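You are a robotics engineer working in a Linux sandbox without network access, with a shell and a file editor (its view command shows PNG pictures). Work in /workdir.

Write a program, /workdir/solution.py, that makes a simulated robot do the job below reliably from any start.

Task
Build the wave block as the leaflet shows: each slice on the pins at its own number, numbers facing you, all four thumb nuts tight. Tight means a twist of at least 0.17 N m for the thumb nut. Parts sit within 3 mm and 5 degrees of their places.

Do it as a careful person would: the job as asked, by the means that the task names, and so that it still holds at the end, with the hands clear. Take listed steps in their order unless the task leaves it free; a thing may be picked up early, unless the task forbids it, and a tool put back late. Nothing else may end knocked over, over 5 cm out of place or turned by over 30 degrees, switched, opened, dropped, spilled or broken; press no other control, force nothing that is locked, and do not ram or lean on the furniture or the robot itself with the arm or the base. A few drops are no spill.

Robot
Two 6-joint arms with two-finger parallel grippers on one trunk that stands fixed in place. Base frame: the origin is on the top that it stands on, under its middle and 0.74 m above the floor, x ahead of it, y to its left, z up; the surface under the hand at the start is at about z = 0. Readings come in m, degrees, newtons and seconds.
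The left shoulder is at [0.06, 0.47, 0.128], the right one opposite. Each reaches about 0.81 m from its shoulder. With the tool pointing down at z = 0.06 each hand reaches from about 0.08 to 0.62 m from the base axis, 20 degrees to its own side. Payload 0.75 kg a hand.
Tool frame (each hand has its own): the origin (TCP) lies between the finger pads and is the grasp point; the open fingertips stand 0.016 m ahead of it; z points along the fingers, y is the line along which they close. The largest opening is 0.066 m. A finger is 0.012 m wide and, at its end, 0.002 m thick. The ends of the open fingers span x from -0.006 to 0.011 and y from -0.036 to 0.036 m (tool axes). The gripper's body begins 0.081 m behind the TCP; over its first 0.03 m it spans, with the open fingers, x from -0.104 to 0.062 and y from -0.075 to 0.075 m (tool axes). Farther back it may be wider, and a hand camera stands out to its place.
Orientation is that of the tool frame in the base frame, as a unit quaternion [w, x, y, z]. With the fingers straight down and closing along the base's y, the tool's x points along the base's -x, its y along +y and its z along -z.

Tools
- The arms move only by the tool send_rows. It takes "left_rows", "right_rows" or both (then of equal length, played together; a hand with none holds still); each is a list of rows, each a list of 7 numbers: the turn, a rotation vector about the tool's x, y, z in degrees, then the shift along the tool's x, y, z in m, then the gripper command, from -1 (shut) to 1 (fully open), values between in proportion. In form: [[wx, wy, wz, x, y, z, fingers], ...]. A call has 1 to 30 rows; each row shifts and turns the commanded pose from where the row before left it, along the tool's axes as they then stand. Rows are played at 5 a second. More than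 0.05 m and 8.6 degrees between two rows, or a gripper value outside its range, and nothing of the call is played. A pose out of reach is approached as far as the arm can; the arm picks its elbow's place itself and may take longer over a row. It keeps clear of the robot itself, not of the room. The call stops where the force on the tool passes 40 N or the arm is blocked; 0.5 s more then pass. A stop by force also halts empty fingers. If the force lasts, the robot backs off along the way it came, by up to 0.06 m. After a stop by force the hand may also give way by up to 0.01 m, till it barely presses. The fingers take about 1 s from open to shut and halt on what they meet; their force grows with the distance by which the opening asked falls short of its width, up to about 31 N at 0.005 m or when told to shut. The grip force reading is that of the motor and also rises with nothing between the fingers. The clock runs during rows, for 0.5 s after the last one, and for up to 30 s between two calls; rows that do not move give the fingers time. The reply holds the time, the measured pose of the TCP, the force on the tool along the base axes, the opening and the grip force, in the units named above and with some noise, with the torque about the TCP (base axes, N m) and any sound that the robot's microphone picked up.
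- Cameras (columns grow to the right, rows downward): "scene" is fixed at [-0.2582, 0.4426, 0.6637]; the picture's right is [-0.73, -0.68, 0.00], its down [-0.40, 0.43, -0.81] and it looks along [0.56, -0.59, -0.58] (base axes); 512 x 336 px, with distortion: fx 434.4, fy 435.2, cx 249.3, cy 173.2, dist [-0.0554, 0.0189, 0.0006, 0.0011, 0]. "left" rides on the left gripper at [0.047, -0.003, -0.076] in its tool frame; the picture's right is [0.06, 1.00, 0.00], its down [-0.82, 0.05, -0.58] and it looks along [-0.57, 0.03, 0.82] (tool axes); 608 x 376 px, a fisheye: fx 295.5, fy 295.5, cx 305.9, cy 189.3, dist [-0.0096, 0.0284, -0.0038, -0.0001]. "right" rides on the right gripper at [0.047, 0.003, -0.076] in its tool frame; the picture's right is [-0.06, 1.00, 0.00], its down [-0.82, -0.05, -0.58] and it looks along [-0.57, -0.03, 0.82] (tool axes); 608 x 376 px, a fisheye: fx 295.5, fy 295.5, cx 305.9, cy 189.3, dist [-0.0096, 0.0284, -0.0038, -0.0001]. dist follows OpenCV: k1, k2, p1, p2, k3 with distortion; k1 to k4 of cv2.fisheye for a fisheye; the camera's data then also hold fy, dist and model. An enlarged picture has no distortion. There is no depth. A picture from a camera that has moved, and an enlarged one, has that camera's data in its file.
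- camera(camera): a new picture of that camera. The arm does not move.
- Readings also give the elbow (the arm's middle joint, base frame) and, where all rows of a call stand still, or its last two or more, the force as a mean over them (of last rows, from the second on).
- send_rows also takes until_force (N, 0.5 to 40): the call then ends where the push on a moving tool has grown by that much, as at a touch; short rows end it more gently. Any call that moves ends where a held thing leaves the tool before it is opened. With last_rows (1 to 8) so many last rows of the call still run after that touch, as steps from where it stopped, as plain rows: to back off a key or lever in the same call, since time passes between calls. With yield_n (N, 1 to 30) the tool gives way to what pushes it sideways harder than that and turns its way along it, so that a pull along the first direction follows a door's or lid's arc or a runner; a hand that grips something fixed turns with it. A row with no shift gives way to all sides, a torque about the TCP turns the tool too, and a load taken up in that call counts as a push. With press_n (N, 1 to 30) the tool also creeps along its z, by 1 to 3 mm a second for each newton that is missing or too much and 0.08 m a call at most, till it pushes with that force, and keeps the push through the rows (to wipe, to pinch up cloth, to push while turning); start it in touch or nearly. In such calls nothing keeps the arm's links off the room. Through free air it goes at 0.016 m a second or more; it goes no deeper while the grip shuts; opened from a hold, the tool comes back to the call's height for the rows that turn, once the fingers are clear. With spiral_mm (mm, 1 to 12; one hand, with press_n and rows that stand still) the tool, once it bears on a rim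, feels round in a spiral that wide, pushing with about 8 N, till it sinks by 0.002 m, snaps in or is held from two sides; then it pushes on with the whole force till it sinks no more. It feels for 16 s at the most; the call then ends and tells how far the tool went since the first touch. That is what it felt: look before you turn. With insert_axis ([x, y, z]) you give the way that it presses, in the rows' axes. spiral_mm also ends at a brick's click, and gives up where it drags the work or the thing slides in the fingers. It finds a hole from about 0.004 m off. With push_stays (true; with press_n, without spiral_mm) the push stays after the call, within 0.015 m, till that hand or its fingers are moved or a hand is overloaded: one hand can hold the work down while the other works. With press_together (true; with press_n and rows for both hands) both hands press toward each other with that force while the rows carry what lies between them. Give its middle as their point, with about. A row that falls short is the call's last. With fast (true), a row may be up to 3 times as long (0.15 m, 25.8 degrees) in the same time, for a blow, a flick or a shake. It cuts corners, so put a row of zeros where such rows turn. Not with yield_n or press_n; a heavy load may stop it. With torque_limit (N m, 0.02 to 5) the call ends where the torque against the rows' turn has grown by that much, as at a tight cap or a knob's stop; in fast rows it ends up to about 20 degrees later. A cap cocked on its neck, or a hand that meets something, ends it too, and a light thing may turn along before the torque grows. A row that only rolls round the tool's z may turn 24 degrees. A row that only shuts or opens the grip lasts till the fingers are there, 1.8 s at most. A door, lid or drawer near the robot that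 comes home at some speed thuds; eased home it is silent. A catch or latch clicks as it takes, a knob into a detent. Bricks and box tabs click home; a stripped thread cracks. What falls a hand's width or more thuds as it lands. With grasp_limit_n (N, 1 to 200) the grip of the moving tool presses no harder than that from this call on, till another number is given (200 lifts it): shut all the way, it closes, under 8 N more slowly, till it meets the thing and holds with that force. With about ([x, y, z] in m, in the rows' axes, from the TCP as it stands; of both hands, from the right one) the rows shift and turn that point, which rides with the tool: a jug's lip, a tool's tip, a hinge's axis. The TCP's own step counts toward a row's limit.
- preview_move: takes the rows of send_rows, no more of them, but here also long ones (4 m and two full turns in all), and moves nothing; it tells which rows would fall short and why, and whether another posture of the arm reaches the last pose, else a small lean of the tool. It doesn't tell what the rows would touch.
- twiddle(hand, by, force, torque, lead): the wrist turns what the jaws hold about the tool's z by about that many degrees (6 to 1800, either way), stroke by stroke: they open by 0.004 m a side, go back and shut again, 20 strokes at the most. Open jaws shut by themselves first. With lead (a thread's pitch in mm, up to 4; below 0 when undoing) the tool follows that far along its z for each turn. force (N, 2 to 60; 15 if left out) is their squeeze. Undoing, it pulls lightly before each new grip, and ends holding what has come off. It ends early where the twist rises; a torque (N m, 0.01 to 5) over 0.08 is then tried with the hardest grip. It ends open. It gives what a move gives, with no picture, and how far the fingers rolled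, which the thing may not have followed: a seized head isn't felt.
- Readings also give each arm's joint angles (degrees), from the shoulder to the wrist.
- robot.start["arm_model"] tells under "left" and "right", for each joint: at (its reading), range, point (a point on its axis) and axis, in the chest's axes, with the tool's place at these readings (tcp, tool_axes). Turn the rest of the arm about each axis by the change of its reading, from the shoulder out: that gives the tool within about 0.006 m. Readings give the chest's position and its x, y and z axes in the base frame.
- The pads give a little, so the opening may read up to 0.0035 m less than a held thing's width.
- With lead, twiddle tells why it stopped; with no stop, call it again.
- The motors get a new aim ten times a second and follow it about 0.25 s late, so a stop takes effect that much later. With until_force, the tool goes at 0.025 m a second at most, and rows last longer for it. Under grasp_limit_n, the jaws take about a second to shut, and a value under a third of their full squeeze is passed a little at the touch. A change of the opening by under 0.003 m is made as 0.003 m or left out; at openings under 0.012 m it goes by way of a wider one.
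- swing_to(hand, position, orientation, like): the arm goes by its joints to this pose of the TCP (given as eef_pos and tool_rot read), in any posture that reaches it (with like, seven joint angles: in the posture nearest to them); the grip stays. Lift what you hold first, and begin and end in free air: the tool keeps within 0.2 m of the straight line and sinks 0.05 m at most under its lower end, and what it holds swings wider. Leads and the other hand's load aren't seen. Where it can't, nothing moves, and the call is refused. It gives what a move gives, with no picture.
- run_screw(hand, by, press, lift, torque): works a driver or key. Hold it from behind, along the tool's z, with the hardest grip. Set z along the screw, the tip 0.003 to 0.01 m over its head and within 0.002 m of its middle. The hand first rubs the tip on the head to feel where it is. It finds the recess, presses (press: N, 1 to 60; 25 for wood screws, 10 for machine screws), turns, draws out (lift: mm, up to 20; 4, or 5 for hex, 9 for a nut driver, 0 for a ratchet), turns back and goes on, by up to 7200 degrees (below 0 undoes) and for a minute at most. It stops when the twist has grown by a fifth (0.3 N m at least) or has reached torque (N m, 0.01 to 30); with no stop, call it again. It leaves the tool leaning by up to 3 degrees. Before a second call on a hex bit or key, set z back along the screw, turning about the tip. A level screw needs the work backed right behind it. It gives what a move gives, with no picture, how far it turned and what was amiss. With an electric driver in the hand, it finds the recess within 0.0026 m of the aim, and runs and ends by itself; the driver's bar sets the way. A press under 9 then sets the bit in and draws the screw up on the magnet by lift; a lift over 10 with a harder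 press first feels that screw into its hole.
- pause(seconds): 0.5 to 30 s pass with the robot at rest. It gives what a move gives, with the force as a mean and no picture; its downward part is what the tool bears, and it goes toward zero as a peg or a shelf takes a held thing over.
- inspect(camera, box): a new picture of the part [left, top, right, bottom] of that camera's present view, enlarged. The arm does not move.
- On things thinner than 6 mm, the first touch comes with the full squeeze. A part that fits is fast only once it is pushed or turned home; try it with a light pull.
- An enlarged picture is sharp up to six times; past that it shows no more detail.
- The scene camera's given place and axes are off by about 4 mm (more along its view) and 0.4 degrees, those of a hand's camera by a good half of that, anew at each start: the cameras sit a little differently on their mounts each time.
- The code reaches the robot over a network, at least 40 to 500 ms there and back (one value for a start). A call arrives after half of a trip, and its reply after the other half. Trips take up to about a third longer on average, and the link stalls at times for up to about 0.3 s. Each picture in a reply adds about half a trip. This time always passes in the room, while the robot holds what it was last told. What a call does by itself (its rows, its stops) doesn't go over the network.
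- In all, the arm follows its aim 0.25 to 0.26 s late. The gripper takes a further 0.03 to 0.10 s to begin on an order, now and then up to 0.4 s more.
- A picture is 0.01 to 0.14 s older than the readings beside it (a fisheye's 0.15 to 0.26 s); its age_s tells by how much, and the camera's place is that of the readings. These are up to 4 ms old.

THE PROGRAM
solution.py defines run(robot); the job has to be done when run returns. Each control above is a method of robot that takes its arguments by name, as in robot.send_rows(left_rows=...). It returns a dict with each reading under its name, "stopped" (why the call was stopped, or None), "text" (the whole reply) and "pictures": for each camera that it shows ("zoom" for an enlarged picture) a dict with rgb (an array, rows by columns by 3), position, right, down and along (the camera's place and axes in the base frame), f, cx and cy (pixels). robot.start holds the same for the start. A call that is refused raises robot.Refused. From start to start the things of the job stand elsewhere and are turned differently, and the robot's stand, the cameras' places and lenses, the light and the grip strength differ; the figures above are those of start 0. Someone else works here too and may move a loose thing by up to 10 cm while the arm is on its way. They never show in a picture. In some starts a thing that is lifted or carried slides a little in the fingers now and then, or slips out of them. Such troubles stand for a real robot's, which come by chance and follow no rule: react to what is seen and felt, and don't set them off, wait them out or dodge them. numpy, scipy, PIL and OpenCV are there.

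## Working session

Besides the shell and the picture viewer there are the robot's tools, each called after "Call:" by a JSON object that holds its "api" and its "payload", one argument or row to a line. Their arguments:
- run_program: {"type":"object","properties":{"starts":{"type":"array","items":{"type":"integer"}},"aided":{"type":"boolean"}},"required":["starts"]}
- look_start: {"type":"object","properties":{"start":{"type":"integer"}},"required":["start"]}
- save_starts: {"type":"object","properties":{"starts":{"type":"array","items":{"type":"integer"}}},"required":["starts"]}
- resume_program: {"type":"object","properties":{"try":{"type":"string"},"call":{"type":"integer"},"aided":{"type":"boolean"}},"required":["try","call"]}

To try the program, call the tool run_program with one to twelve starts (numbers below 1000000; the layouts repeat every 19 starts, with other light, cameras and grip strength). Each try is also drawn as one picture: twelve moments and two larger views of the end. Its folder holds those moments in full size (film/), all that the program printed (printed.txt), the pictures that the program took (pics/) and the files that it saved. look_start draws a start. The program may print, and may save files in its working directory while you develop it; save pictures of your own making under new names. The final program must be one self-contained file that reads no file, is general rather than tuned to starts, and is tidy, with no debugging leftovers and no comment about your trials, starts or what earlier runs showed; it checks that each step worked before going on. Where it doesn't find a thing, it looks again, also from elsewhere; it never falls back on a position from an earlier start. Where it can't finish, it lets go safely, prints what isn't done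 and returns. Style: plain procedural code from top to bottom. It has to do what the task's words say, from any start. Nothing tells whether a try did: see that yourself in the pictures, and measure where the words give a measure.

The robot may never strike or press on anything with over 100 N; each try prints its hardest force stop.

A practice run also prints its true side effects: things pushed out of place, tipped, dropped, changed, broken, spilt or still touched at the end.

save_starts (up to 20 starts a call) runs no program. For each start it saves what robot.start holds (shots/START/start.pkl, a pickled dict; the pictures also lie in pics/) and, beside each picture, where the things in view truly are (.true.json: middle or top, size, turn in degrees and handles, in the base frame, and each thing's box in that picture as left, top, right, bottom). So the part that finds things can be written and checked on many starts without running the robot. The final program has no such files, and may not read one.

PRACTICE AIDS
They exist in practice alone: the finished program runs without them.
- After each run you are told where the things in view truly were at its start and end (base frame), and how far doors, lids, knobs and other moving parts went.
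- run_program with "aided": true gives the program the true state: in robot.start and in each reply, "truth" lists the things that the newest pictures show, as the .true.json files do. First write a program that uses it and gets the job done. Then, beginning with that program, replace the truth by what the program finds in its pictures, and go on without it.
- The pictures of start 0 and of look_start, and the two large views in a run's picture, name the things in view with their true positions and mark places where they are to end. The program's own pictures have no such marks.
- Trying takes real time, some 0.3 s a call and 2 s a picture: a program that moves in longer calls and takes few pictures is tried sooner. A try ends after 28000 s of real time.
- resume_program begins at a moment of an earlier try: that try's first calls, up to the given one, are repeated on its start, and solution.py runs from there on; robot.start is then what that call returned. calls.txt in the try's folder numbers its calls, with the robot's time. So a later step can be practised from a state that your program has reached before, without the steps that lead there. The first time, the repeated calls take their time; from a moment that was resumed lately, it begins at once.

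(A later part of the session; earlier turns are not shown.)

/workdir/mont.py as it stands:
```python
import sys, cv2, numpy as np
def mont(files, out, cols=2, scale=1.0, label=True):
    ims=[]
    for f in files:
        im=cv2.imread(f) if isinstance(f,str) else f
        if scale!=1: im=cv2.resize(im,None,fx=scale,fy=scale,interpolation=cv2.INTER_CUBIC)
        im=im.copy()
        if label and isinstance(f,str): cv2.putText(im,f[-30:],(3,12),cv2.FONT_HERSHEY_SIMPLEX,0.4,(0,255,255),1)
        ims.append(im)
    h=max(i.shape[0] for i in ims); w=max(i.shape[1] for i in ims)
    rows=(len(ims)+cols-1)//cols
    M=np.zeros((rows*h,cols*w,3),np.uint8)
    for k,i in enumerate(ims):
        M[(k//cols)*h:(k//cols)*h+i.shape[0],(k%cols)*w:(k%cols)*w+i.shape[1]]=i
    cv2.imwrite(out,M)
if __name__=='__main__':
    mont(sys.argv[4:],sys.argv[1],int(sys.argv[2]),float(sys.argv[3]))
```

Call:
{"api": "run_program", "payload": {
  "starts": [265,266,267,268,269,270,271,272,273,274,275,276]
}}

```text
start 265: the program ran to its end; ended at 1799 s after 1001 calls; force stops 0; side effects: none; picture: runs/057_start265/film.png
truly, at the start (base frame, m): contour slice middle [0.292, -0.428, 0.036], turned -83.0 degrees; contour slice middle [0.31, 0.234, 0.039], turned -94.0 degrees; contour slice middle [0.48, -0.509, 0.039], turned -107.0 degrees; contour slice middle [0.504, 0.133, 0.038], turned -114.0 degrees; contour slice middle [0.456, -0.362, 0.035], turned 107.0 degrees; contour slice middle [0.35, 0.127, 0.031], turned -75.0 degrees; contour slice middle [0.367, 0.181, 0.028], turned -77.0 degrees; contour slice middle [0.363, -0.476, 0.029], turned -91.0 degrees; contour slice middle [0.191, 0.156, 0.033], turned -90.0 degrees; contour slice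 middle [0.267, -0.505, 0.038], turned -109.0 degrees; contour slice middle [0.441, 0.078, 0.043], turned -95.0 degrees; contour slice middle [0.349, -0.372, 0.046], turned -92.0 degrees; spacer block middle [0.471, -0.025, 0.008], turned 142.0 degrees; clamp bar middle [0.338, -0.108, 0.008], turned -88.0 degrees; spacer block middle [0.46, -0.251, 0.008], turned 153.0 degrees; clamp bar middle [0.395, -0.152, 0.008], turned -86.0 degrees
truly, at the end (base frame, m): contour slice middle [0.275, -0.04, 0.05], turned -90.0 degrees; contour slice middle [0.275, -0.059, 0.053], turned -90.0 degrees; contour slice middle [0.275, -0.078, 0.053], turned -90.0 degrees; contour slice middle [0.275, -0.097, 0.052], turned -90.0 degrees; contour slice middle [0.275, -0.116, 0.049], turned -90.0 degrees; contour slice middle [0.275, -0.135, 0.045], turned -90.0 degrees; contour slice middle [0.275, -0.154, 0.042], turned -90.0 degrees; contour slice middle [0.275, -0.173, 0.043], turned -90.0 degrees; contour slice middle [0.275, -0.192, 0.047], turned -90.0 degrees; contour slice middle [0.275, -0.211, 0.052], turned -90.0 degrees; contour slice middle [0.275, -0.23, 0.057], turned -90.0 degrees; contour slice middle [0.275, -0.249, 0.06], turned -90.0 degrees; spacer block middle [0.275, 0.006, 0.021], turned 90.0 degrees; clamp bar middle [0.306, -0.146, 0.036], turned -90.0 degrees; spacer block middle [0.276, -0.295, 0.021], turned -91.0 degrees; clamp bar middle [0.244, -0.144, 0.036], turned -90.0 degrees
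The wave block is built and its four nuts are tight.

start 266: the program ran to its end; ended at 1696 s after 994 calls; force stops 0; side effects: none; picture: runs/057_start266/film.png
truly, at the start (base frame, m): contour slice middle [0.249, -0.432, 0.036], turned -83.0 degrees; contour slice middle [0.174, 0.072, 0.039], turned -68.0 degrees; contour slice middle [0.448, -0.496, 0.039], turned -101.0 degrees; contour slice middle [0.372, 0.139, 0.038], turned -89.0 degrees; contour slice middle [0.355, -0.42, 0.035], turned -177.0 degrees; contour slice middle [0.287, 0.071, 0.031], turned 53.0 degrees; contour slice middle [0.451, 0.197, 0.028], turned 111.0 degrees; contour slice middle [0.476, -0.426, 0.029], turned -53.0 degrees; contour slice middle [0.277, 0.174, 0.033], turned -96.0 degrees; contour slice middle [0.275, -0.478, 0.038], turned -93.0 degrees; contour slice middle [0.417, 0.103, 0.043], turned -89.0 degrees; contour slice middle [0.272, -0.385, 0.046], turned -93.0 degrees; spacer block middle [0.403, -0.056, 0.008], turned -176.0 degrees; clamp bar middle [0.315, -0.178, 0.008], turned -84.0 degrees; spacer block middle [0.409, -0.319, 0.008], turned -6.0 degrees; clamp bar middle [0.366, -0.149, 0.008], turned -89.0 degrees
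truly, at the end (base frame, m): contour slice middle [0.225, -0.04, 0.05], turned -90.0 degrees; contour slice middle [0.225, -0.059, 0.053], turned -90.0 degrees; contour slice middle [0.225, -0.078, 0.053], turned -90.0 degrees; contour slice middle [0.225, -0.097, 0.052], turned -90.0 degrees; contour slice middle [0.225, -0.116, 0.049], turned -90.0 degrees; contour slice middle [0.225, -0.135, 0.045], turned -90.0 degrees; contour slice middle [0.225, -0.154, 0.042], turned -90.0 degrees; contour slice middle [0.225, -0.173, 0.043], turned -90.0 degrees; contour slice middle [0.225, -0.192, 0.047], turned -90.0 degrees; contour slice middle [0.225, -0.211, 0.052], turned -90.0 degrees; contour slice middle [0.225, -0.23, 0.057], turned -90.0 degrees; contour slice middle [0.225, -0.249, 0.06], turned -90.0 degrees; spacer block middle [0.225, 0.005, 0.021], turned -90.0 degrees; clamp bar middle [0.194, -0.145, 0.036], turned -90.0 degrees; spacer block middle [0.224, -0.295, 0.021], turned 90.0 degrees; clamp bar middle [0.256, -0.145, 0.036], turned -90.0 degrees
The wave block is built and its four nuts are tight.

start 267: the program ran to its end; ended at 1445 s after 318 calls; force stops 0; side effects: none; picture: runs/057_start267/film.png
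truly, at the start (base frame, m): contour slice middle [0.442, -0.373, 0.036], turned -99.0 degrees; contour slice middle [0.291, 0.213, 0.039], turned -116.0 degrees; contour slice middle [0.56, -0.416, 0.039], turned -88.0 degrees; contour slice middle [0.444, 0.19, 0.038], turned -91.0 degrees; contour slice middle [0.341, -0.34, 0.035], turned 96.0 degrees; contour slice middle [0.3, 0.113, 0.031], turned -83.0 degrees; contour slice middle [0.622, 0.116, 0.028], turned 30.0 degrees; contour slice middle [0.305, -0.436, 0.029], turned -97.0 degrees; contour slice middle [0.413, 0.15, 0.033], turned -90.0 degrees; contour slice middle [0.259, -0.512, 0.038], turned -95.0 degrees; contour slice middle [0.44, 0.094, 0.043], turned -90.0 degrees; contour slice middle [0.227, -0.371, 0.046], turned -97.0 degrees; spacer block middle [0.47, 0.019, 0.008], turned -28.0 degrees; clamp bar middle [0.399, -0.136, 0.008], turned -90.0 degrees; spacer block middle [0.476, -0.217, 0.008], turned 8.0 degrees; clamp bar middle [0.347, -0.102, 0.008], turned -87.0 degrees
truly, at the end (base frame, m): contour slice middle [0.276, -0.081, 0.03], turned 90.0 degrees; contour slice middle [0.291, 0.213, 0.039], turned -116.0 degrees; contour slice middle [0.56, -0.416, 0.039], turned -88.0 degrees; contour slice middle [0.444, 0.19, 0.038], turned -91.0 degrees; contour slice middle [0.341, -0.34, 0.035], turned 96.0 degrees; contour slice middle [0.3, 0.113, 0.031], turned -83.0 degrees; contour slice middle [0.622, 0.116, 0.028], turned 30.0 degrees; contour slice middle [0.305, -0.436, 0.029], turned -97.0 degrees; contour slice middle [0.413, 0.15, 0.033], turned -90.0 degrees; contour slice middle [0.259, -0.512, 0.038], turned -95.0 degrees; contour slice middle [0.44, 0.094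, 0.043], turned -90.0 degrees; contour slice middle [0.227, -0.371, 0.046], turned -97.0 degrees; spacer block middle [0.47, 0.019, 0.008], turned -28.0 degrees; clamp bar middle [0.399, -0.136, 0.008], turned -90.0 degrees; spacer block middle [0.476, -0.217, 0.008], turned 8.0 degrees; clamp bar middle [0.347, -0.102, 0.008], turned -87.0 degrees
Not done: 12 of the slices not in place; 2 of the spacers not in place; 2 of the bars not in place; 4 of the nuts not in place.

start 268: the program ran to its end; ended at 1922 s after 1009 calls; force stops 0; side effects: none; picture: runs/057_start268/film.png
truly, at the start (base frame, m): contour slice middle [0.327, -0.443, 0.036], turned -124.0 degrees; contour slice middle [0.262, 0.236, 0.039], turned -89.0 degrees; contour slice middle [0.466, -0.471, 0.039], turned -95.0 degrees; contour slice middle [0.507, 0.151, 0.038], turned -104.0 degrees; contour slice middle [0.446, -0.35, 0.035], turned -87.0 degrees; contour slice middle [0.227, 0.096, 0.031], turned -108.0 degrees; contour slice middle [0.381, 0.259, 0.028], turned -88.0 degrees; contour slice middle [0.429, -0.428, 0.029], turned -99.0 degrees; contour slice middle [0.254, 0.165, 0.033], turned -120.0 degrees; contour slice middle [0.25, -0.368, 0.038], turned -85.0 degrees; contour slice middle [0.464, 0.104, 0.043], turned -84.0 degrees; contour slice middle [0.35, -0.348, 0.046], turned -104.0 degrees; spacer block middle [0.471, 0.001, 0.008], turned 3.0 degrees; clamp bar middle [0.368, -0.129, 0.008], turned -89.0 degrees; spacer block middle [0.474, -0.258, 0.008], turned 0.0 degrees; clamp bar middle [0.415, -0.133, 0.008], turned -85.0 degrees
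truly, at the end (base frame, m): contour slice middle [0.275, -0.04, 0.05], turned -90.0 degrees; contour slice middle [0.275, -0.059, 0.053], turned -90.0 degrees; contour slice middle [0.275, -0.078, 0.053], turned -90.0 degrees; contour slice middle [0.275, -0.098, 0.052], turned -90.0 degrees; contour slice middle [0.275, -0.116, 0.049], turned -90.0 degrees; contour slice middle [0.275, -0.135, 0.045], turned -90.0 degrees; contour slice middle [0.275, -0.154, 0.042], turned -90.0 degrees; contour slice middle [0.275, -0.173, 0.043], turned -90.0 degrees; contour slice middle [0.275, -0.192, 0.047], turned -90.0 degrees; contour slice middle [0.275, -0.211, 0.052], turned -90.0 degrees; contour slice middle [0.275, -0.23, 0.057], turned -90.0 degrees; contour slice middle [0.275, -0.249, 0.06], turned -90.0 degrees; spacer block middle [0.275, 0.005, 0.021], turned 90.0 degrees; clamp bar middle [0.245, -0.145, 0.036], turned -90.0 degrees; spacer block middle [0.275, -0.295, 0.021], turned 90.0 degrees; clamp bar middle [0.305, -0.144, 0.036], turned -90.0 degrees
The wave block is built and its four nuts are tight.

start 269: the program ran to its end; ended at 1761 s after 947 calls; force stops 0; side effects: none; picture: runs/057_start269/film.png
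truly, at the start (base frame, m): contour slice middle [0.234, -0.349, 0.036], turned -108.0 degrees; contour slice middle [0.26, 0.197, 0.039], turned -100.0 degrees; contour slice middle [0.43, -0.48, 0.039], turned -110.0 degrees; contour slice middle [0.42, 0.153, 0.038], turned -93.0 degrees; contour slice middle [0.333, -0.448, 0.035], turned -77.0 degrees; contour slice middle [0.334, 0.061, 0.031], turned -84.0 degrees; contour slice middle [0.538, 0.162, 0.028], turned -121.0 degrees; contour slice middle [0.427, -0.409, 0.029], turned -119.0 degrees; contour slice middle [0.214, 0.092, 0.033], turned -69.0 degrees; contour slice middle [0.234, -0.512, 0.038], turned -87.0 degrees; contour slice middle [0.466, 0.082, 0.043], turned -54.0 degrees; contour slice middle [0.226, -0.424, 0.046], turned -116.0 degrees; spacer block middle [0.473, -0.061, 0.008], turned -14.0 degrees; clamp bar middle [0.353, -0.132, 0.008], turned -93.0 degrees; spacer block middle [0.466, -0.211, 0.008], turned 164.0 degrees; clamp bar middle [0.407, -0.134, 0.008], turned -86.0 degrees
truly, at the end (base frame, m): contour slice middle [0.275, -0.04, 0.05], turned -90.0 degrees; contour slice middle [0.275, -0.059, 0.053], turned -90.0 degrees; contour slice middle [0.275, -0.078, 0.053], turned -90.0 degrees; contour slice middle [0.275, -0.097, 0.052], turned -90.0 degrees; contour slice middle [0.275, -0.116, 0.049], turned -90.0 degrees; contour slice middle [0.275, -0.135, 0.045], turned -90.0 degrees; contour slice middle [0.275, -0.154, 0.042], turned -90.0 degrees; contour slice middle [0.275, -0.174, 0.043], turned -90.0 degrees; contour slice middle [0.275, -0.192, 0.047], turned -90.0 degrees; contour slice middle [0.275, -0.211, 0.052], turned -90.0 degrees; contour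 slice middle [0.275, -0.23, 0.057], turned -90.0 degrees; contour slice middle [0.275, -0.249, 0.06], turned -90.0 degrees; spacer block middle [0.276, 0.006, 0.021], turned -90.0 degrees; clamp bar middle [0.244, -0.146, 0.036], turned -90.0 degrees; spacer block middle [0.276, -0.296, 0.021], turned -90.0 degrees; clamp bar middle [0.306, -0.145, 0.036], turned -90.0 degrees
The wave block is built and its four nuts are tight.

start 270: the program ran to its end; ended at 1791 s after 925 calls; force stops 0; side effects: none; picture: runs/057_start270/film.png
truly, at the start (base frame, m): contour slice middle [0.293, -0.4, 0.036], turned -74.0 degrees; contour slice middle [0.349, 0.225, 0.039], turned -106.0 degrees; contour slice middle [0.507, -0.481, 0.039], turned -96.0 degrees; contour slice middle [0.445, 0.139, 0.038], turned -109.0 degrees; contour slice middle [0.49, -0.362, 0.035], turned -2.0 degrees; contour slice middle [0.323, 0.135, 0.031], turned -67.0 degrees; contour slice middle [0.54, 0.177, 0.028], turned -154.0 degrees; contour slice middle [0.382, -0.495, 0.029], turned -98.0 degrees; contour slice middle [0.22, 0.066, 0.033], turned -59.0 degrees; contour slice middle [0.248, -0.506, 0.038], turned -75.0 degrees; contour slice middle [0.448, 0.047, 0.043], turned -87.0 degrees; contour slice middle [0.4, -0.378, 0.046], turned -114.0 degrees; spacer block middle [0.472, -0.137, 0.008], turned -10.0 degrees; clamp bar middle [0.374, -0.169, 0.008], turned -87.0 degrees; spacer block middle [0.477, -0.253, 0.008], turned 0.0 degrees; clamp bar middle [0.427, -0.156, 0.008], turned -91.0 degrees
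truly, at the end (base frame, m): contour slice middle [0.275, -0.04, 0.05], turned -90.0 degrees; contour slice middle [0.275, -0.06, 0.053], turned -90.0 degrees; contour slice middle [0.275, -0.078, 0.053], turned -90.0 degrees; contour slice middle [0.275, -0.097, 0.052], turned -90.0 degrees; contour slice middle [0.275, -0.116, 0.049], turned -90.0 degrees; contour slice middle [0.275, -0.135, 0.045], turned -90.0 degrees; contour slice middle [0.275, -0.154, 0.042], turned -90.0 degrees; contour slice middle [0.275, -0.173, 0.043], turned -90.0 degrees; contour slice middle [0.275, -0.192, 0.047], turned -90.0 degrees; contour slice middle [0.275, -0.211, 0.052], turned -90.0 degrees; contour slice middle [0.275, -0.23, 0.057], turned -90.0 degrees; contour slice middle [0.275, -0.249, 0.06], turned -90.0 degrees; spacer block middle [0.275, 0.005, 0.021], turned -90.0 degrees; clamp bar middle [0.244, -0.145, 0.036], turned -90.0 degrees; spacer block middle [0.276, -0.295, 0.021], turned 90.0 degrees; clamp bar middle [0.305, -0.145, 0.036], turned -90.0 degrees
The wave block is built and its four nuts are tight.

start 271: the program ran to its end; ended at 1885 s after 990 calls; force stops 0; side effects: none; picture: runs/057_start271/film.png
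truly, at the start (base frame, m): contour slice middle [0.328, -0.398, 0.036], turned -80.0 degrees; contour slice middle [0.3, 0.232, 0.039], turned -82.0 degrees; contour slice middle [0.438, -0.506, 0.039], turned -67.0 degrees; contour slice middle [0.433, 0.119, 0.038], turned -98.0 degrees; contour slice middle [0.483, -0.353, 0.035], turned -167.0 degrees; contour slice middle [0.33, 0.071, 0.031], turned 121.0 degrees; contour slice middle [0.405, 0.226, 0.028], turned -153.0 degrees; contour slice middle [0.43, -0.435, 0.029], turned -96.0 degrees; contour slice middle [0.214, 0.1, 0.033], turned -95.0 degrees; contour slice middle [0.307, -0.497, 0.038], turned -79.0 degrees; contour slice middle [0.431, 0.066, 0.043], turned -85.0 degrees; contour slice middle [0.338, -0.348, 0.046], turned -101.0 degrees; spacer block middle [0.352, -0.056, 0.008], turned -172.0 degrees; clamp bar middle [0.177, -0.26, 0.008], turned -87.0 degrees; spacer block middle [0.472, -0.143, 0.008], turned -169.0 degrees; clamp bar middle [0.418, -0.145, 0.008], turned -88.0 degrees
truly, at the end (base frame, m): contour slice middle [0.275, -0.04, 0.05], turned -90.0 degrees; contour slice middle [0.275, -0.059, 0.053], turned -90.0 degrees; contour slice middle [0.275, -0.078, 0.053], turned -90.0 degrees; contour slice middle [0.275, -0.098, 0.052], turned -90.0 degrees; contour slice middle [0.275, -0.116, 0.049], turned -90.0 degrees; contour slice middle [0.275, -0.135, 0.045], turned -90.0 degrees; contour slice middle [0.275, -0.155, 0.042], turned -90.0 degrees; contour slice middle [0.275, -0.173, 0.043], turned -90.0 degrees; contour slice middle [0.275, -0.192, 0.047], turned -90.0 degrees; contour slice middle [0.275, -0.211, 0.052], turned -90.0 degrees; contour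 slice middle [0.275, -0.23, 0.057], turned -90.0 degrees; contour slice middle [0.275, -0.249, 0.06], turned -90.0 degrees; spacer block middle [0.276, 0.006, 0.021], turned 90.0 degrees; clamp bar middle [0.244, -0.144, 0.036], turned -90.0 degrees; spacer block middle [0.276, -0.295, 0.021], turned -90.0 degrees; clamp bar middle [0.305, -0.145, 0.036], turned -90.0 degrees
The wave block is built and its four nuts are tight.

start 272: the program ran to its end; ended at 1836 s after 954 calls; force stops 0; side effects: none; picture: runs/057_start272/film.png
truly, at the start (base frame, m): contour slice middle [0.284, -0.419, 0.036], turned -56.0 degrees; contour slice middle [0.383, 0.23, 0.039], turned -60.0 degrees; contour slice middle [0.436, -0.506, 0.039], turned -78.0 degrees; contour slice middle [0.436, 0.161, 0.038], turned -115.0 degrees; contour slice middle [0.443, -0.341, 0.035], turned -75.0 degrees; contour slice middle [0.253, 0.062, 0.031], turned 111.0 degrees; contour slice middle [0.488, 0.288, 0.028], turned 136.0 degrees; contour slice middle [0.428, -0.421, 0.029], turned -104.0 degrees; contour slice middle [0.252, 0.124, 0.033], turned -107.0 degrees; contour slice middle [0.332, -0.473, 0.038], turned -92.0 degrees; contour slice middle [0.504, 0.097, 0.043], turned -84.0 degrees; contour slice middle [0.297, -0.352, 0.046], turned -79.0 degrees; spacer block middle [0.459, -0.076, 0.008], turned -26.0 degrees; clamp bar middle [0.359, -0.153, 0.008], turned -89.0 degrees; spacer block middle [0.472, -0.196, 0.008], turned 10.0 degrees; clamp bar middle [0.403, -0.108, 0.008], turned -89.0 degrees
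truly, at the end (base frame, m): contour slice middle [0.275, -0.04, 0.05], turned -90.0 degrees; contour slice middle [0.275, -0.059, 0.053], turned -90.0 degrees; contour slice middle [0.275, -0.078, 0.053], turned -90.0 degrees; contour slice middle [0.275, -0.097, 0.052], turned -90.0 degrees; contour slice middle [0.275, -0.116, 0.049], turned -90.0 degrees; contour slice middle [0.275, -0.135, 0.045], turned -90.0 degrees; contour slice middle [0.275, -0.154, 0.042], turned -90.0 degrees; contour slice middle [0.275, -0.173, 0.043], turned -90.0 degrees; contour slice middle [0.275, -0.192, 0.047], turned -90.0 degrees; contour slice middle [0.275, -0.211, 0.052], turned -90.0 degrees; contour slice middle [0.275, -0.231, 0.057], turned -90.0 degrees; contour slice middle [0.275, -0.249, 0.06], turned -90.0 degrees; spacer block middle [0.274, 0.006, 0.021], turned -90.0 degrees; clamp bar middle [0.244, -0.145, 0.036], turned -90.0 degrees; spacer block middle [0.274, -0.295, 0.021], turned -90.0 degrees; clamp bar middle [0.305, -0.145, 0.036], turned -90.0 degrees
The wave block is built and its four nuts are tight.

start 273: the program ran to its end; ended at 1722 s after 923 calls; force stops 0; side effects: none; picture: runs/057_start273/film.png
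truly, at the start (base frame, m): contour slice middle [0.318, -0.494, 0.036], turned -102.0 degrees; contour slice middle [0.206, 0.164, 0.039], turned -91.0 degrees; contour slice middle [0.423, -0.536, 0.039], turned -76.0 degrees; contour slice middle [0.505, 0.093, 0.038], turned -92.0 degrees; contour slice middle [0.428, -0.379, 0.035], turned 95.0 degrees; contour slice middle [0.319, 0.04, 0.031], turned -120.0 degrees; contour slice middle [0.369, 0.129, 0.028], turned -123.0 degrees; contour slice middle [0.503, -0.474, 0.029], turned 82.0 degrees; contour slice middle [0.212, 0.018, 0.033], turned -93.0 degrees; contour slice middle [0.258, -0.552, 0.038], turned -98.0 degrees; contour slice middle [0.466, 0.027, 0.043], turned -76.0 degrees; contour slice middle [0.323, -0.44, 0.046], turned -97.0 degrees; spacer block middle [0.471, -0.078, 0.008], turned 12.0 degrees; clamp bar middle [0.358, -0.167, 0.008], turned -87.0 degrees; spacer block middle [0.467, -0.194, 0.008], turned 8.0 degrees; clamp bar middle [0.4, -0.159, 0.008], turned -89.0 degrees
truly, at the end (base frame, m): contour slice middle [0.275, -0.09, 0.05], turned -90.0 degrees; contour slice middle [0.275, -0.109, 0.053], turned -90.0 degrees; contour slice middle [0.275, -0.128, 0.053], turned -90.0 degrees; contour slice middle [0.275, -0.147, 0.052], turned -90.0 degrees; contour slice middle [0.275, -0.166, 0.049], turned -90.0 degrees; contour slice middle [0.275, -0.185, 0.045], turned -90.0 degrees; contour slice middle [0.275, -0.204, 0.042], turned -90.0 degrees; contour slice middle [0.275, -0.223, 0.043], turned -90.0 degrees; contour slice middle [0.275, -0.242, 0.047], turned -90.0 degrees; contour slice middle [0.275, -0.261, 0.052], turned -90.0 degrees; contour slice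 middle [0.275, -0.281, 0.057], turned -90.0 degrees; contour slice middle [0.275, -0.299, 0.06], turned -90.0 degrees; spacer block middle [0.275, -0.046, 0.021], turned 90.0 degrees; clamp bar middle [0.244, -0.195, 0.036], turned -90.0 degrees; spacer block middle [0.276, -0.345, 0.021], turned -90.0 degrees; clamp bar middle [0.305, -0.196, 0.036], turned -90.0 degrees
The wave block is built and its four nuts are tight.

start 274: the program ran to its end; ended at 2003 s after 971 calls; force stops 0; side effects: none; picture: runs/057_start274/film.png
truly, at the start (base frame, m): contour slice middle [0.259, -0.437, 0.036], turned -115.0 degrees; contour slice middle [0.275, 0.193, 0.039], turned -68.0 degrees; contour slice middle [0.539, -0.463, 0.039], turned -116.0 degrees; contour slice middle [0.449, 0.128, 0.038], turned -73.0 degrees; contour slice middle [0.48, -0.392, 0.035], turned -90.0 degrees; contour slice middle [0.311, 0.078, 0.031], turned -73.0 degrees; contour slice middle [0.473, 0.213, 0.028], turned 16.0 degrees; contour slice middle [0.408, -0.434, 0.029], turned -92.0 degrees; contour slice middle [0.256, 0.133, 0.033], turned -90.0 degrees; contour slice middle [0.357, -0.48, 0.038], turned -73.0 degrees; contour slice middle [0.459, 0.017, 0.043], turned -67.0 degrees; contour slice middle [0.277, -0.375, 0.046], turned -89.0 degrees; spacer block middle [0.427, -0.108, 0.008], turned -8.0 degrees; clamp bar middle [0.382, -0.12, 0.008], turned -89.0 degrees; spacer block middle [0.383, -0.338, 0.008], turned 120.0 degrees; clamp bar middle [0.143, -0.153, 0.008], turned -74.0 degrees
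truly, at the end (base frame, m): contour slice middle [0.275, -0.04, 0.05], turned -90.0 degrees; contour slice middle [0.275, -0.059, 0.053], turned -90.0 degrees; contour slice middle [0.275, -0.078, 0.053], turned -90.0 degrees; contour slice middle [0.275, -0.097, 0.052], turned -90.0 degrees; contour slice middle [0.275, -0.116, 0.049], turned -90.0 degrees; contour slice middle [0.275, -0.135, 0.045], turned -90.0 degrees; contour slice middle [0.275, -0.154, 0.042], turned -90.0 degrees; contour slice middle [0.275, -0.174, 0.043], turned -90.0 degrees; contour slice middle [0.275, -0.192, 0.047], turned -90.0 degrees; contour slice middle [0.275, -0.211, 0.052], turned -90.0 degrees; contour slice middle [0.275, -0.23, 0.057], turned -90.0 degrees; contour slice middle [0.275, -0.249, 0.06], turned -90.0 degrees; spacer block middle [0.274, 0.006, 0.021], turned -90.0 degrees; clamp bar middle [0.306, -0.145, 0.036], turned -90.0 degrees; spacer block middle [0.276, -0.295, 0.021], turned 90.0 degrees; clamp bar middle [0.244, -0.145, 0.036], turned -90.0 degrees
The wave block is built and its four nuts are tight.

start 275: the program ran to its end; ended at 1937 s after 1010 calls; force stops 0; side effects: none; picture: runs/057_start275/film.png
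truly, at the start (base frame, m): contour slice middle [0.277, -0.45, 0.036], turned -91.0 degrees; contour slice middle [0.242, 0.239, 0.039], turned -109.0 degrees; contour slice middle [0.487, -0.503, 0.039], turned -82.0 degrees; contour slice middle [0.48, 0.127, 0.038], turned -80.0 degrees; contour slice middle [0.429, -0.381, 0.035], turned -92.0 degrees; contour slice middle [0.388, 0.049, 0.031], turned -2.0 degrees; contour slice middle [0.471, 0.243, 0.028], turned -39.0 degrees; contour slice middle [0.584, -0.432, 0.029], turned 81.0 degrees; contour slice middle [0.231, 0.093, 0.033], turned -104.0 degrees; contour slice middle [0.435, -0.428, 0.038], turned -101.0 degrees; contour slice middle [0.466, 0.068, 0.043], turned -107.0 degrees; contour slice middle [0.31, -0.384, 0.046], turned -95.0 degrees; spacer block middle [0.475, -0.073, 0.008], turned -7.0 degrees; clamp bar middle [0.346, -0.184, 0.008], turned -85.0 degrees; spacer block middle [0.451, -0.262, 0.008], turned 170.0 degrees; clamp bar middle [0.407, -0.186, 0.008], turned -89.0 degrees
truly, at the end (base frame, m): contour slice middle [0.275, -0.04, 0.05], turned -90.0 degrees; contour slice middle [0.275, -0.059, 0.053], turned -90.0 degrees; contour slice middle [0.275, -0.078, 0.053], turned -90.0 degrees; contour slice middle [0.275, -0.097, 0.052], turned -90.0 degrees; contour slice middle [0.275, -0.117, 0.049], turned -90.0 degrees; contour slice middle [0.275, -0.135, 0.045], turned -90.0 degrees; contour slice middle [0.275, -0.154, 0.042], turned -90.0 degrees; contour slice middle [0.275, -0.173, 0.043], turned -90.0 degrees; contour slice middle [0.275, -0.192, 0.047], turned -90.0 degrees; contour slice middle [0.275, -0.211, 0.052], turned -90.0 degrees; contour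 slice middle [0.275, -0.23, 0.057], turned -90.0 degrees; contour slice middle [0.275, -0.249, 0.06], turned -90.0 degrees; spacer block middle [0.275, 0.005, 0.021], turned -90.0 degrees; clamp bar middle [0.245, -0.145, 0.036], turned -90.0 degrees; spacer block middle [0.274, -0.295, 0.021], turned 90.0 degrees; clamp bar middle [0.306, -0.145, 0.036], turned -90.0 degrees
The wave block is built and its four nuts are tight.

start 276: the program ran to its end; ended at 1709 s after 1010 calls; force stops 0; side effects: none; picture: runs/057_start276/film.png
truly, at the start (base frame, m): contour slice middle [0.226, -0.366, 0.036], turned -106.0 degrees; contour slice middle [0.456, 0.101, 0.039], turned -95.0 degrees; contour slice middle [0.544, -0.464, 0.039], turned -124.0 degrees; contour slice middle [0.313, 0.217, 0.038], turned -66.0 degrees; contour slice middle [0.454, -0.369, 0.035], turned -85.0 degrees; contour slice middle [0.341, 0.077, 0.031], turned 138.0 degrees; contour slice middle [0.477, 0.217, 0.028], turned 144.0 degrees; contour slice middle [0.44, -0.439, 0.029], turned -91.0 degrees; contour slice middle [0.305, 0.157, 0.033], turned -88.0 degrees; contour slice middle [0.357, -0.509, 0.038], turned -73.0 degrees; contour slice middle [0.429, 0.054, 0.043], turned -101.0 degrees; contour slice middle [0.34, -0.389, 0.046], turned -78.0 degrees; spacer block middle [0.485, -0.09, 0.008], turned -3.0 degrees; clamp bar middle [0.351, -0.176, 0.008], turned -94.0 degrees; spacer block middle [0.461, -0.296, 0.008], turned 179.0 degrees; clamp bar middle [0.417, -0.173, 0.008], turned -92.0 degrees
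truly, at the end (base frame, m): contour slice middle [0.275, -0.04, 0.05], turned -90.0 degrees; contour slice middle [0.275, -0.059, 0.053], turned -90.0 degrees; contour slice middle [0.275, -0.078, 0.053], turned -90.0 degrees; contour slice middle [0.275, -0.097, 0.052], turned -90.0 degrees; contour slice middle [0.275, -0.116, 0.049], turned -90.0 degrees; contour slice middle [0.275, -0.135, 0.045], turned -90.0 degrees; contour slice middle [0.275, -0.154, 0.042], turned -90.0 degrees; contour slice middle [0.275, -0.173, 0.043], turned -90.0 degrees; contour slice middle [0.275, -0.192, 0.047], turned -90.0 degrees; contour slice middle [0.275, -0.211, 0.052], turned -90.0 degrees; contour slice middle [0.275, -0.23, 0.057], turned -90.0 degrees; contour slice middle [0.275, -0.249, 0.06], turned -90.0 degrees; spacer block middle [0.275, 0.006, 0.021], turned -90.0 degrees; clamp bar middle [0.245, -0.146, 0.036], turned -90.0 degrees; spacer block middle [0.276, -0.296, 0.021], turned 90.0 degrees; clamp bar middle [0.306, -0.145, 0.036], turned -90.0 degrees
The wave block is built and its four nuts are tight.
```

View /workdir/runs/057_start267/film.png

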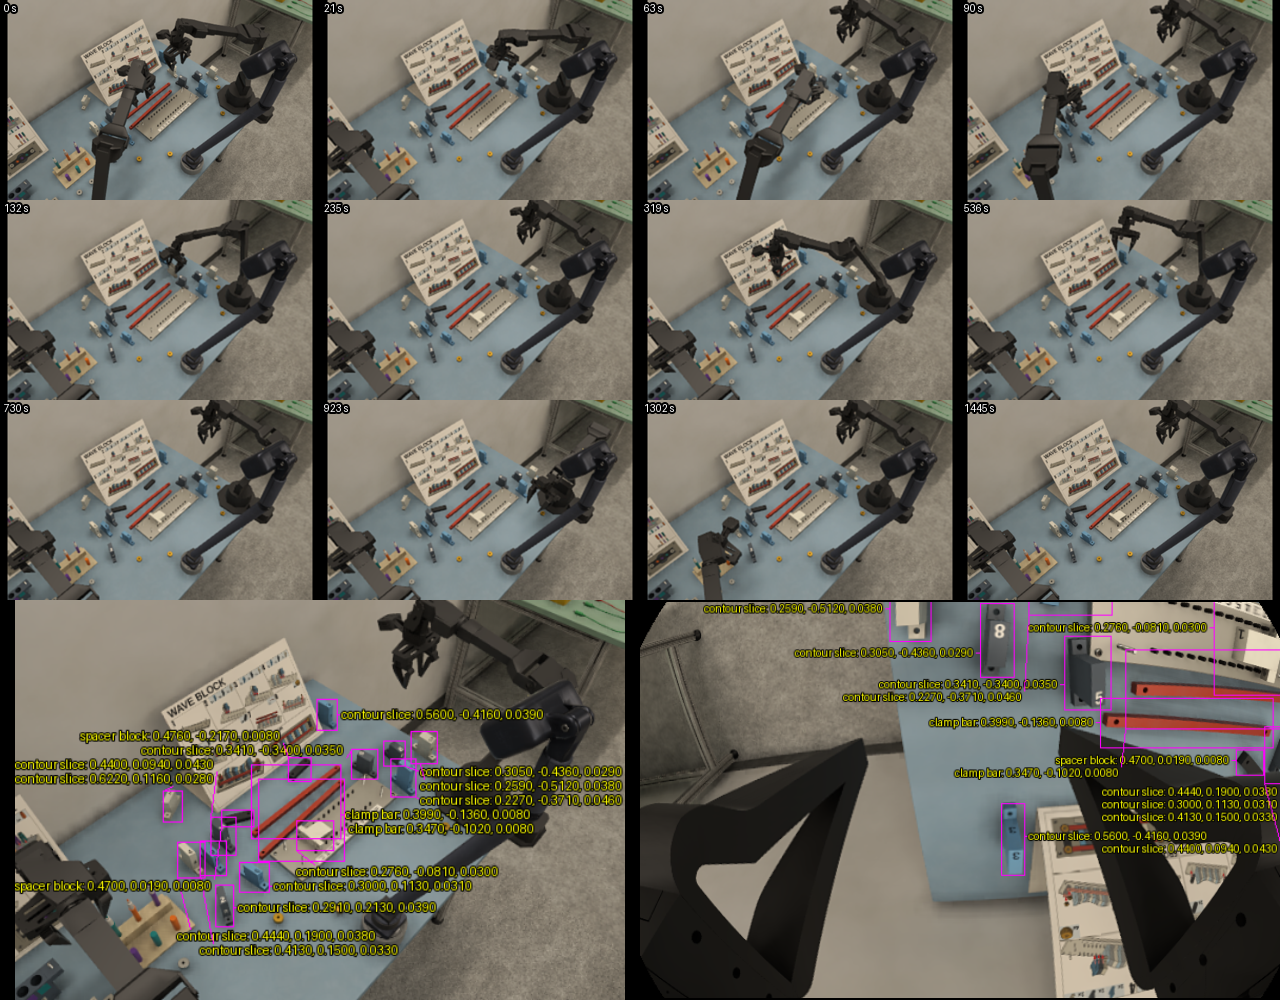

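```bash
cd /workdir; ls runs/057_start267; sed -n 50,125p runs/057_start267/calls.txt | cut -c1-220; ls runs/057_start267/pics | grep png | sed -n 25,70p | tr '\n' ' '
```

```text
calls.txt
film
film.png
pics
printed.txt
solution.py
50 93.0 s camera
51 95.4 s send_rows
52 95.8 s camera
53 98.7 s send_rows
54 99.0 s camera
55 103.5 s send_rows
56 103.8 s camera
57 123.8 s send_rows
58 128.3 s send_rows
59 128.7 s camera
60 130.3 s send_rows
61 132.4 s send_rows
62 132.8 s camera
63 134.3 s send_rows
64 136.3 s send_rows
65 140.8 s send_rows
66 142.1 s send_rows
67 144.4 s send_rows
68 145.4 s send_rows
69 147.1 s send_rows
70 152.3 s send_rows
71 152.6 s camera
72 155.7 s send_rows
73 156.1 s camera
74 159.5 s send_rows
75 159.9 s camera
76 163.4 s send_rows
77 163.7 s camera
78 198.4 s send_rows
79 198.8 s camera
80 201.9 s send_rows
81 202.2 s camera
82 206.7 s send_rows
83 207.0 s camera
84 210.5 s send_rows
85 210.9 s camera
86 235.2 s send_rows
87 241.1 s send_rows
88 241.5 s camera
89 248.6 s send_rows
90 248.9 s camera
91 254.4 s send_rows
92 254.8 s camera
93 258.2 s send_rows
94 258.6 s camera
95 277.1 s send_rows
96 281.4 s send_rows
97 281.7 s camera
98 285.4 s send_rows
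99 285.8 s camera
100 290.2 s send_rows
101 290.6 s camera
102 295.3 s send_rows
103 295.6 s camera
104 318.8 s send_rows
105 319.2 s camera
106 322.9 s send_rows
107 323.2 s camera
108 328.5 s send_rows
109 328.9 s camera
110 332.6 s send_rows
111 333.0 s camera
112 348.1 s send_rows
113 352.5 s send_rows
114 352.9 s camera
115 356.8 s send_rows
116 357.1 s camera
117 360.6 s send_rows
118 361.0 s camera
119 367.1 s send_rows
120 373.0 s send_rows
121 373.4 s camera
122 399.7 s send_rows
123 403.9 s send_rows
124 404.3 s camera
125 409.6 s send_rows
059_left.png 061_left.png 064_left.png 067_left.png 069_left.png 072_left.png 076_right.png 080_right.png 091_right.png 093_right.png 095_right.png 098_right.png 101_right.png 103_right.png 105_right.png 108_right.png 112_left.png 115_left.png 117_left.png 119_left.png 123_right.png 125_right.png 127_right.png 130_right.png 133_right.png 135_right.png 137_right.png 139_right.png 143_left.png 145_left.png 147_left.png 151_right.png 155_left.png 157_left.png 159_left.png 161_left.png 165_right.png 167_right.png 169_right.png 171_right.png 174_right.png 176_right.png 178_right.png 180_right.png 183_right.png 185_right.png 
```

```bash
cd /workdir && P=runs/057_start267/pics; python3 mont.py v.png 3 1 $P/076_right.png $P/080_right.png $P/091_right.png $P/093_right.png $P/095_right.png $P/098_right.png $P/101_right.png $P/112_left.png $P/115_left.png; cat src/85_recover.py
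```

```text
# ---------------------------------------------------------------- looking again

def viewpoints_for(job, point):
    """Up to four hands and clear poses that show a point on the table, from sides that differ."""
    target, bodies, skin, options = np.append(point[:2], 0.01), bodies_of(resting(job)), hand_skin(job, FULL_GAP), []
    for hand, arm in job["arms"].items():
        x, y, _ = target - arm["shoulder"]
        for yaw in math.degrees(math.atan2(y, x)) + np.arange(-90, 91, 30):
            for lean in (30, 15, 0, -15, -30, -45):
                tool = viewpoint(target, yaw, lean, 0.28)
                joints, eye = joints_for(arm, tool, 4.0), camera_at(arm, tool)["pose"][:3, 3]
                if (joints is not None and joints[2] > 30 and clearances(job, [tool], skin, bodies)[0][0] > TRAVEL_ROOM
                        and not hidden(target[None], eye, bodies_of(job["fixtures"][1:]) + job["room"])[0]):
                    cost = 0.3 * np.linalg.norm((eye - target)[:2]) + 0.15 * math.hypot(x, y)
                    options.append((hand, tool, np.append(eye, 0.04 * tool[:2, 0]), cost))
    chosen = []
    for _ in range(min(4, len(options))):
        gains = [min([0.13] + [np.linalg.norm(eye - other[2]) for other in chosen]) - cost for *_, eye, cost in options]
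        chosen.append(options[np.argmax(gains)])
    return sorted((option[:2] for option in chosen), key=lambda option: option[0])


def look_around(job, point):
    """Views of a place on the table from several sides."""
    views = []
    for hand, tool in viewpoints_for(job, point):
        make_way_for(job, hand)
        job["arms"][hand]["grip"] = 1.0
        if not travel(job, hand, tool):
            views.append(look(job, hand))
    return views


def hunt(job, views, part, guesses, sigma):
    """The best pose and support of a part that may lie any way, from these guesses and from around the best fits."""
    others, fits = [other for other in job["parts"] if other is not part], [(guesses[0], 0.0)]
    blockers, chance = bodies_of(others + job["fixtures"]), np.random.default_rng(0)
    for _ in range(3):
        for guess in guesses:
            pose, support, _ = fit_in_views(job, views, part, guess, blockers, spread(4, 4))
            if not any(overlap(dict(part, pose=pose), other, 0.004) for other in others):
                fits.append((pose, support))
        fits = sorted(fits, key=lambda fit: -fit[1])[:6]
        guesses = [pose @ pose_of(chance.normal(0, sigma)) for pose, _ in fits for _ in range(6)]
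    return fits[0]


def find_over_place(job, views, part):
    """Seek a part where it was bound for, seated or aslant on the pins or studs; returns whether it is there."""
    goal = None if part["bound for"] is None else job["plate"] @ part["bound for"]
    if goal is None or np.linalg.norm((goal - part["pose"])[:2, 3]) > 0.04:
        return False
    skin, entry, chance = part["shape"]["skin"], ENTRY[part["kind"]], np.random.default_rng(0)
    sigma = spread((4, 2, 400 * entry), (math.degrees(0.006 / skin[:, 1].max()), 8, 3))
    middle = raised(levelled(part["pose"]), goal[2, 3] + 0.6 * entry)
    guesses = [goal] + [middle @ pose_of(chance.normal(0, sigma)) for _ in range(120)]
    pose, support = hunt(job, views, part, guesses, sigma / 2)
    note('  below', name_of(part), support, step_of(inverse(goal) @ pose)/spread(1,1))
    if support < 0.65:
        return False
    part.update(pose=pose, rest=pose, doubtful=False, misread=False)
    if np.linalg.norm(carry(pose, skin) - carry(goal, skin), axis=1).max() < 0.005:
        part.update(pose=goal, place=part["bound for"])
    return True


def area_around(point, reach):
    """The square (x0, x1, y0, y1) around a point, as far as it lies on the work's top."""
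    x0, x1, y0, y1 = WORK_AREA
    x, y = np.clip(point[:2], (x0, y0), (x1, y1))
    return max(x - reach, x0), min(x + reach, x1), max(y - reach, y0), min(y + reach, y1)


def clouds_of(job, views, kind, area):
    """The three largest clouds of points over an area, outside all known things, that show this kind's colour."""
    grid = np.array([level_grid(*area, height, 0.004) for height in np.arange(0.004, 0.11, 0.004)])
    inside = count_colour(job, views, kind, grid.reshape(-1, 3), ())[1].reshape(grid.shape[:3]) >= 2
    if inside.any():
        known = bodies_of(resting(job))
        seen, coloured = count_colour(job, views, kind, grid[inside], known)
        inside[inside] = (coloured >= np.maximum(seen, 2)) & (distances(grid[inside], known + job["room"]) > 0.001)
    labels = label(inside)[0]
    sizes = np.bincount(labels[inside])
    return [grid[labels == index] for index in np.argsort(-sizes)[:3] if sizes[index] > 15]


def fallen_part(job, kind, pose):
    """A spacer or a nut at any pose, with its own axes so chosen that it lies nearest to one of its kind's ways."""
    middle = frame((0, 0, FOOT_HEIGHT / 2))
    turns = [turn("z", yaw) for yaw in range(0, 360, 3 if kind == "nut" else 180)]
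    turns += [turn(axis, 180) for axis in "xy" if kind == "spacer"]
    ways = [(pose @ middle @ frame(rotation=rotation) @ inverse(middle), lie)
            for rotation in turns for lie in range(len(LIES[kind]))]
    pose, lie = max(ways, key=lambda way: way[0][2, :3] @ LIES[kind][way[1]][0])
    return new_part(job, kind, pose, lie=lie)


def find_perched(job, views, kind, point):
    """Seek a spacer or a nut that has come to lie on other things near a point, or to lean on them."""
    part = new_part(job, kind, np.eye(4))
    for cloud in clouds_of(job, views, kind, area_around(point, 0.16)):
        if kind == "spacer":
            length = np.linalg.eigh(np.cov(cloud.T))[1][:, 2]
            axes = Rotation.align_vectors([length], [(0, 1, 0)])[0].as_matrix()
            ways = [frame(shift * length, axes @ turn("y", roll)) for roll in range(0, 180, 20)
                    for shift in (0, -0.012, 0.012)]
        else:
            ways = [frame(rotation=turn("z", yaw) @ turn("y", tilt)) for tilt in (0, 180, 90, 53)
                    for yaw in range(0, 360, 20 if tilt % 180 else 360)]
        guesses = [frame(cloud.mean(0)) @ way @ frame((0, 0, -FOOT_HEIGHT / 2)) for way in ways]
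        pose, support = hunt(job, views, part, guesses, spread(2, 4))
        found = fallen_part(job, kind, pose)
        note('  perched', kind, len(cloud), cloud.mean(0)*1000, pose[:3,3]*1000, found['lie'], found['pose'][2,:3], support)
        if support > 0.55 and has_its_colour(job, views, found, bodies_of(resting(job))):
            unsure = support < 0.7 and np.linalg.norm(pose[:2, 3] - point[:2]) > 0.03
            job["parts"].append(dict(found, doubtful=unsure, misread=unsure))
            return


def check_holes(job, views, bar):
    """A bar is nearly square, and only its holes tell whether it has rolled onto its side."""
    blockers, sigma = bodies_of(resting(job), bar), spread((0.5, 3, 0.5), 0.1)
    fits = [fit_pose([view], job["shapes"]["holes"], pose, sigma, blockers, (4, 2.5, 1.5))
            for view, pose in fit_in_views(job, views, bar, bar["pose"], blockers, spread(2, 1))[2]]
    supports = [fit["support"] for fit in fits if fit["count"] >= 12]
    note('  holes', bar['pose'][:3,3], [(round(fit['support'], 2), fit['count']) for fit in fits])
    if len(supports) >= 2:
        bar["on side"] = max(supports) < 0.55


def search_again(job, point, views):
    """Check the parts that were around a point against new views, and find the ones that are missing."""
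    for part in loose_parts(job):
        if np.linalg.norm(part["pose"][:2, 3] - point[:2]) < 0.15 and not find_over_place(job, views, part):
            others = [other for other in job["parts"] if other is not part and not other["doubtful"]]
            blockers, sigma = bodies_of(others + job["fixtures"]), level_spread(part["pose"], 3, 3)
            pose, support, fits = fit_in_views(job, views, part, at_rest(part), blockers, sigma)
            note('  again', name_of(part), support, len(fits), (pose[:3,3]-part['pose'][:3,3])*1000)
            if support > 0.6 and not part["misread"]:
                part["pose"], part["doubtful"] = pose, False
            elif part["doubtful"] or len(fits) > 1 and support < GONE:
                forget(job, part)
    for reach, far in ((0.16, False), (0.3, True)):
        if any(lacking(job["parts"], kind) for kind in KIT):
            known = job["parts"]
            found = search(job, masked(job, views, bodies_of(known)), area_around(point, reach), known, True)
            note('search_again', point[:2], far, len(views), [(name_of(p), p['lie'], p['pose'][:2,3].round(3).tolist(), round(p['support'],2)) for p in found])
            job["parts"] += [dict(part, doubtful=far, misread=far) for part in found]
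        for kind in TONES:
            if lacking(job["parts"], kind) and len(views) > 1 and not far:
                find_perched(job, views, kind, point)
    for bar in loose_parts(job, "bar"):
        if np.linalg.norm(bar["pose"][:2, 3] - point[:2]) < 0.15:
            check_holes(job, views, bar)
    clear_clutter(job, views)
    checkpoint(job, 'again')


def find_missing(job, kinds, near):
    """Look closely at unexplained things, and then all over the table, till no part of these kinds is missing."""
    _, _, sizes, middles = cv2.connectedComponentsWithStats(np.uint8(job["standing"] > 0))
    patches = [middle[::-1] * CLUTTER_CELL + (WORK_AREA[0], WORK_AREA[2])
               for size, middle in zip(sizes[1:, cv2.CC_STAT_AREA], middles[1:]) if size < 600]
    # Nothing is known of what stands beyond the map, so the hands keep away from its far sides.
    patches = [patch for patch in patches if np.all(patch < np.array(WORK_AREA[1::2]) - (0.09, 0.12))]
    places = [np.array([x, y]) for x in (0.1, 0.28, 0.46) for y in (-0.46, -0.28, -0.1, 0.08, 0.26)]
    patches, places = (sorted(points, key=lambda point: np.linalg.norm(point - near)) for points in (patches, places))
    note('missing', {k: lacking(job['parts'], k) for k in kinds}, np.array(patches))
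    for point in patches[:4] + places:
        if not any(lacking(job["parts"], kind) for kind in kinds):
            return
        search_again(job, point, look_around(job, point))
        clear_doubts(job)


def clear_doubts(job):
    """Look again at each loose part that may not be where or what it is thought to be."""
    for _ in range(8):
        points = [part["pose"][:2, 3] for part in loose_parts(job) if part["doubtful"]]
        if points:
            search_again(job, points[0], look_around(job, points[0]))
```

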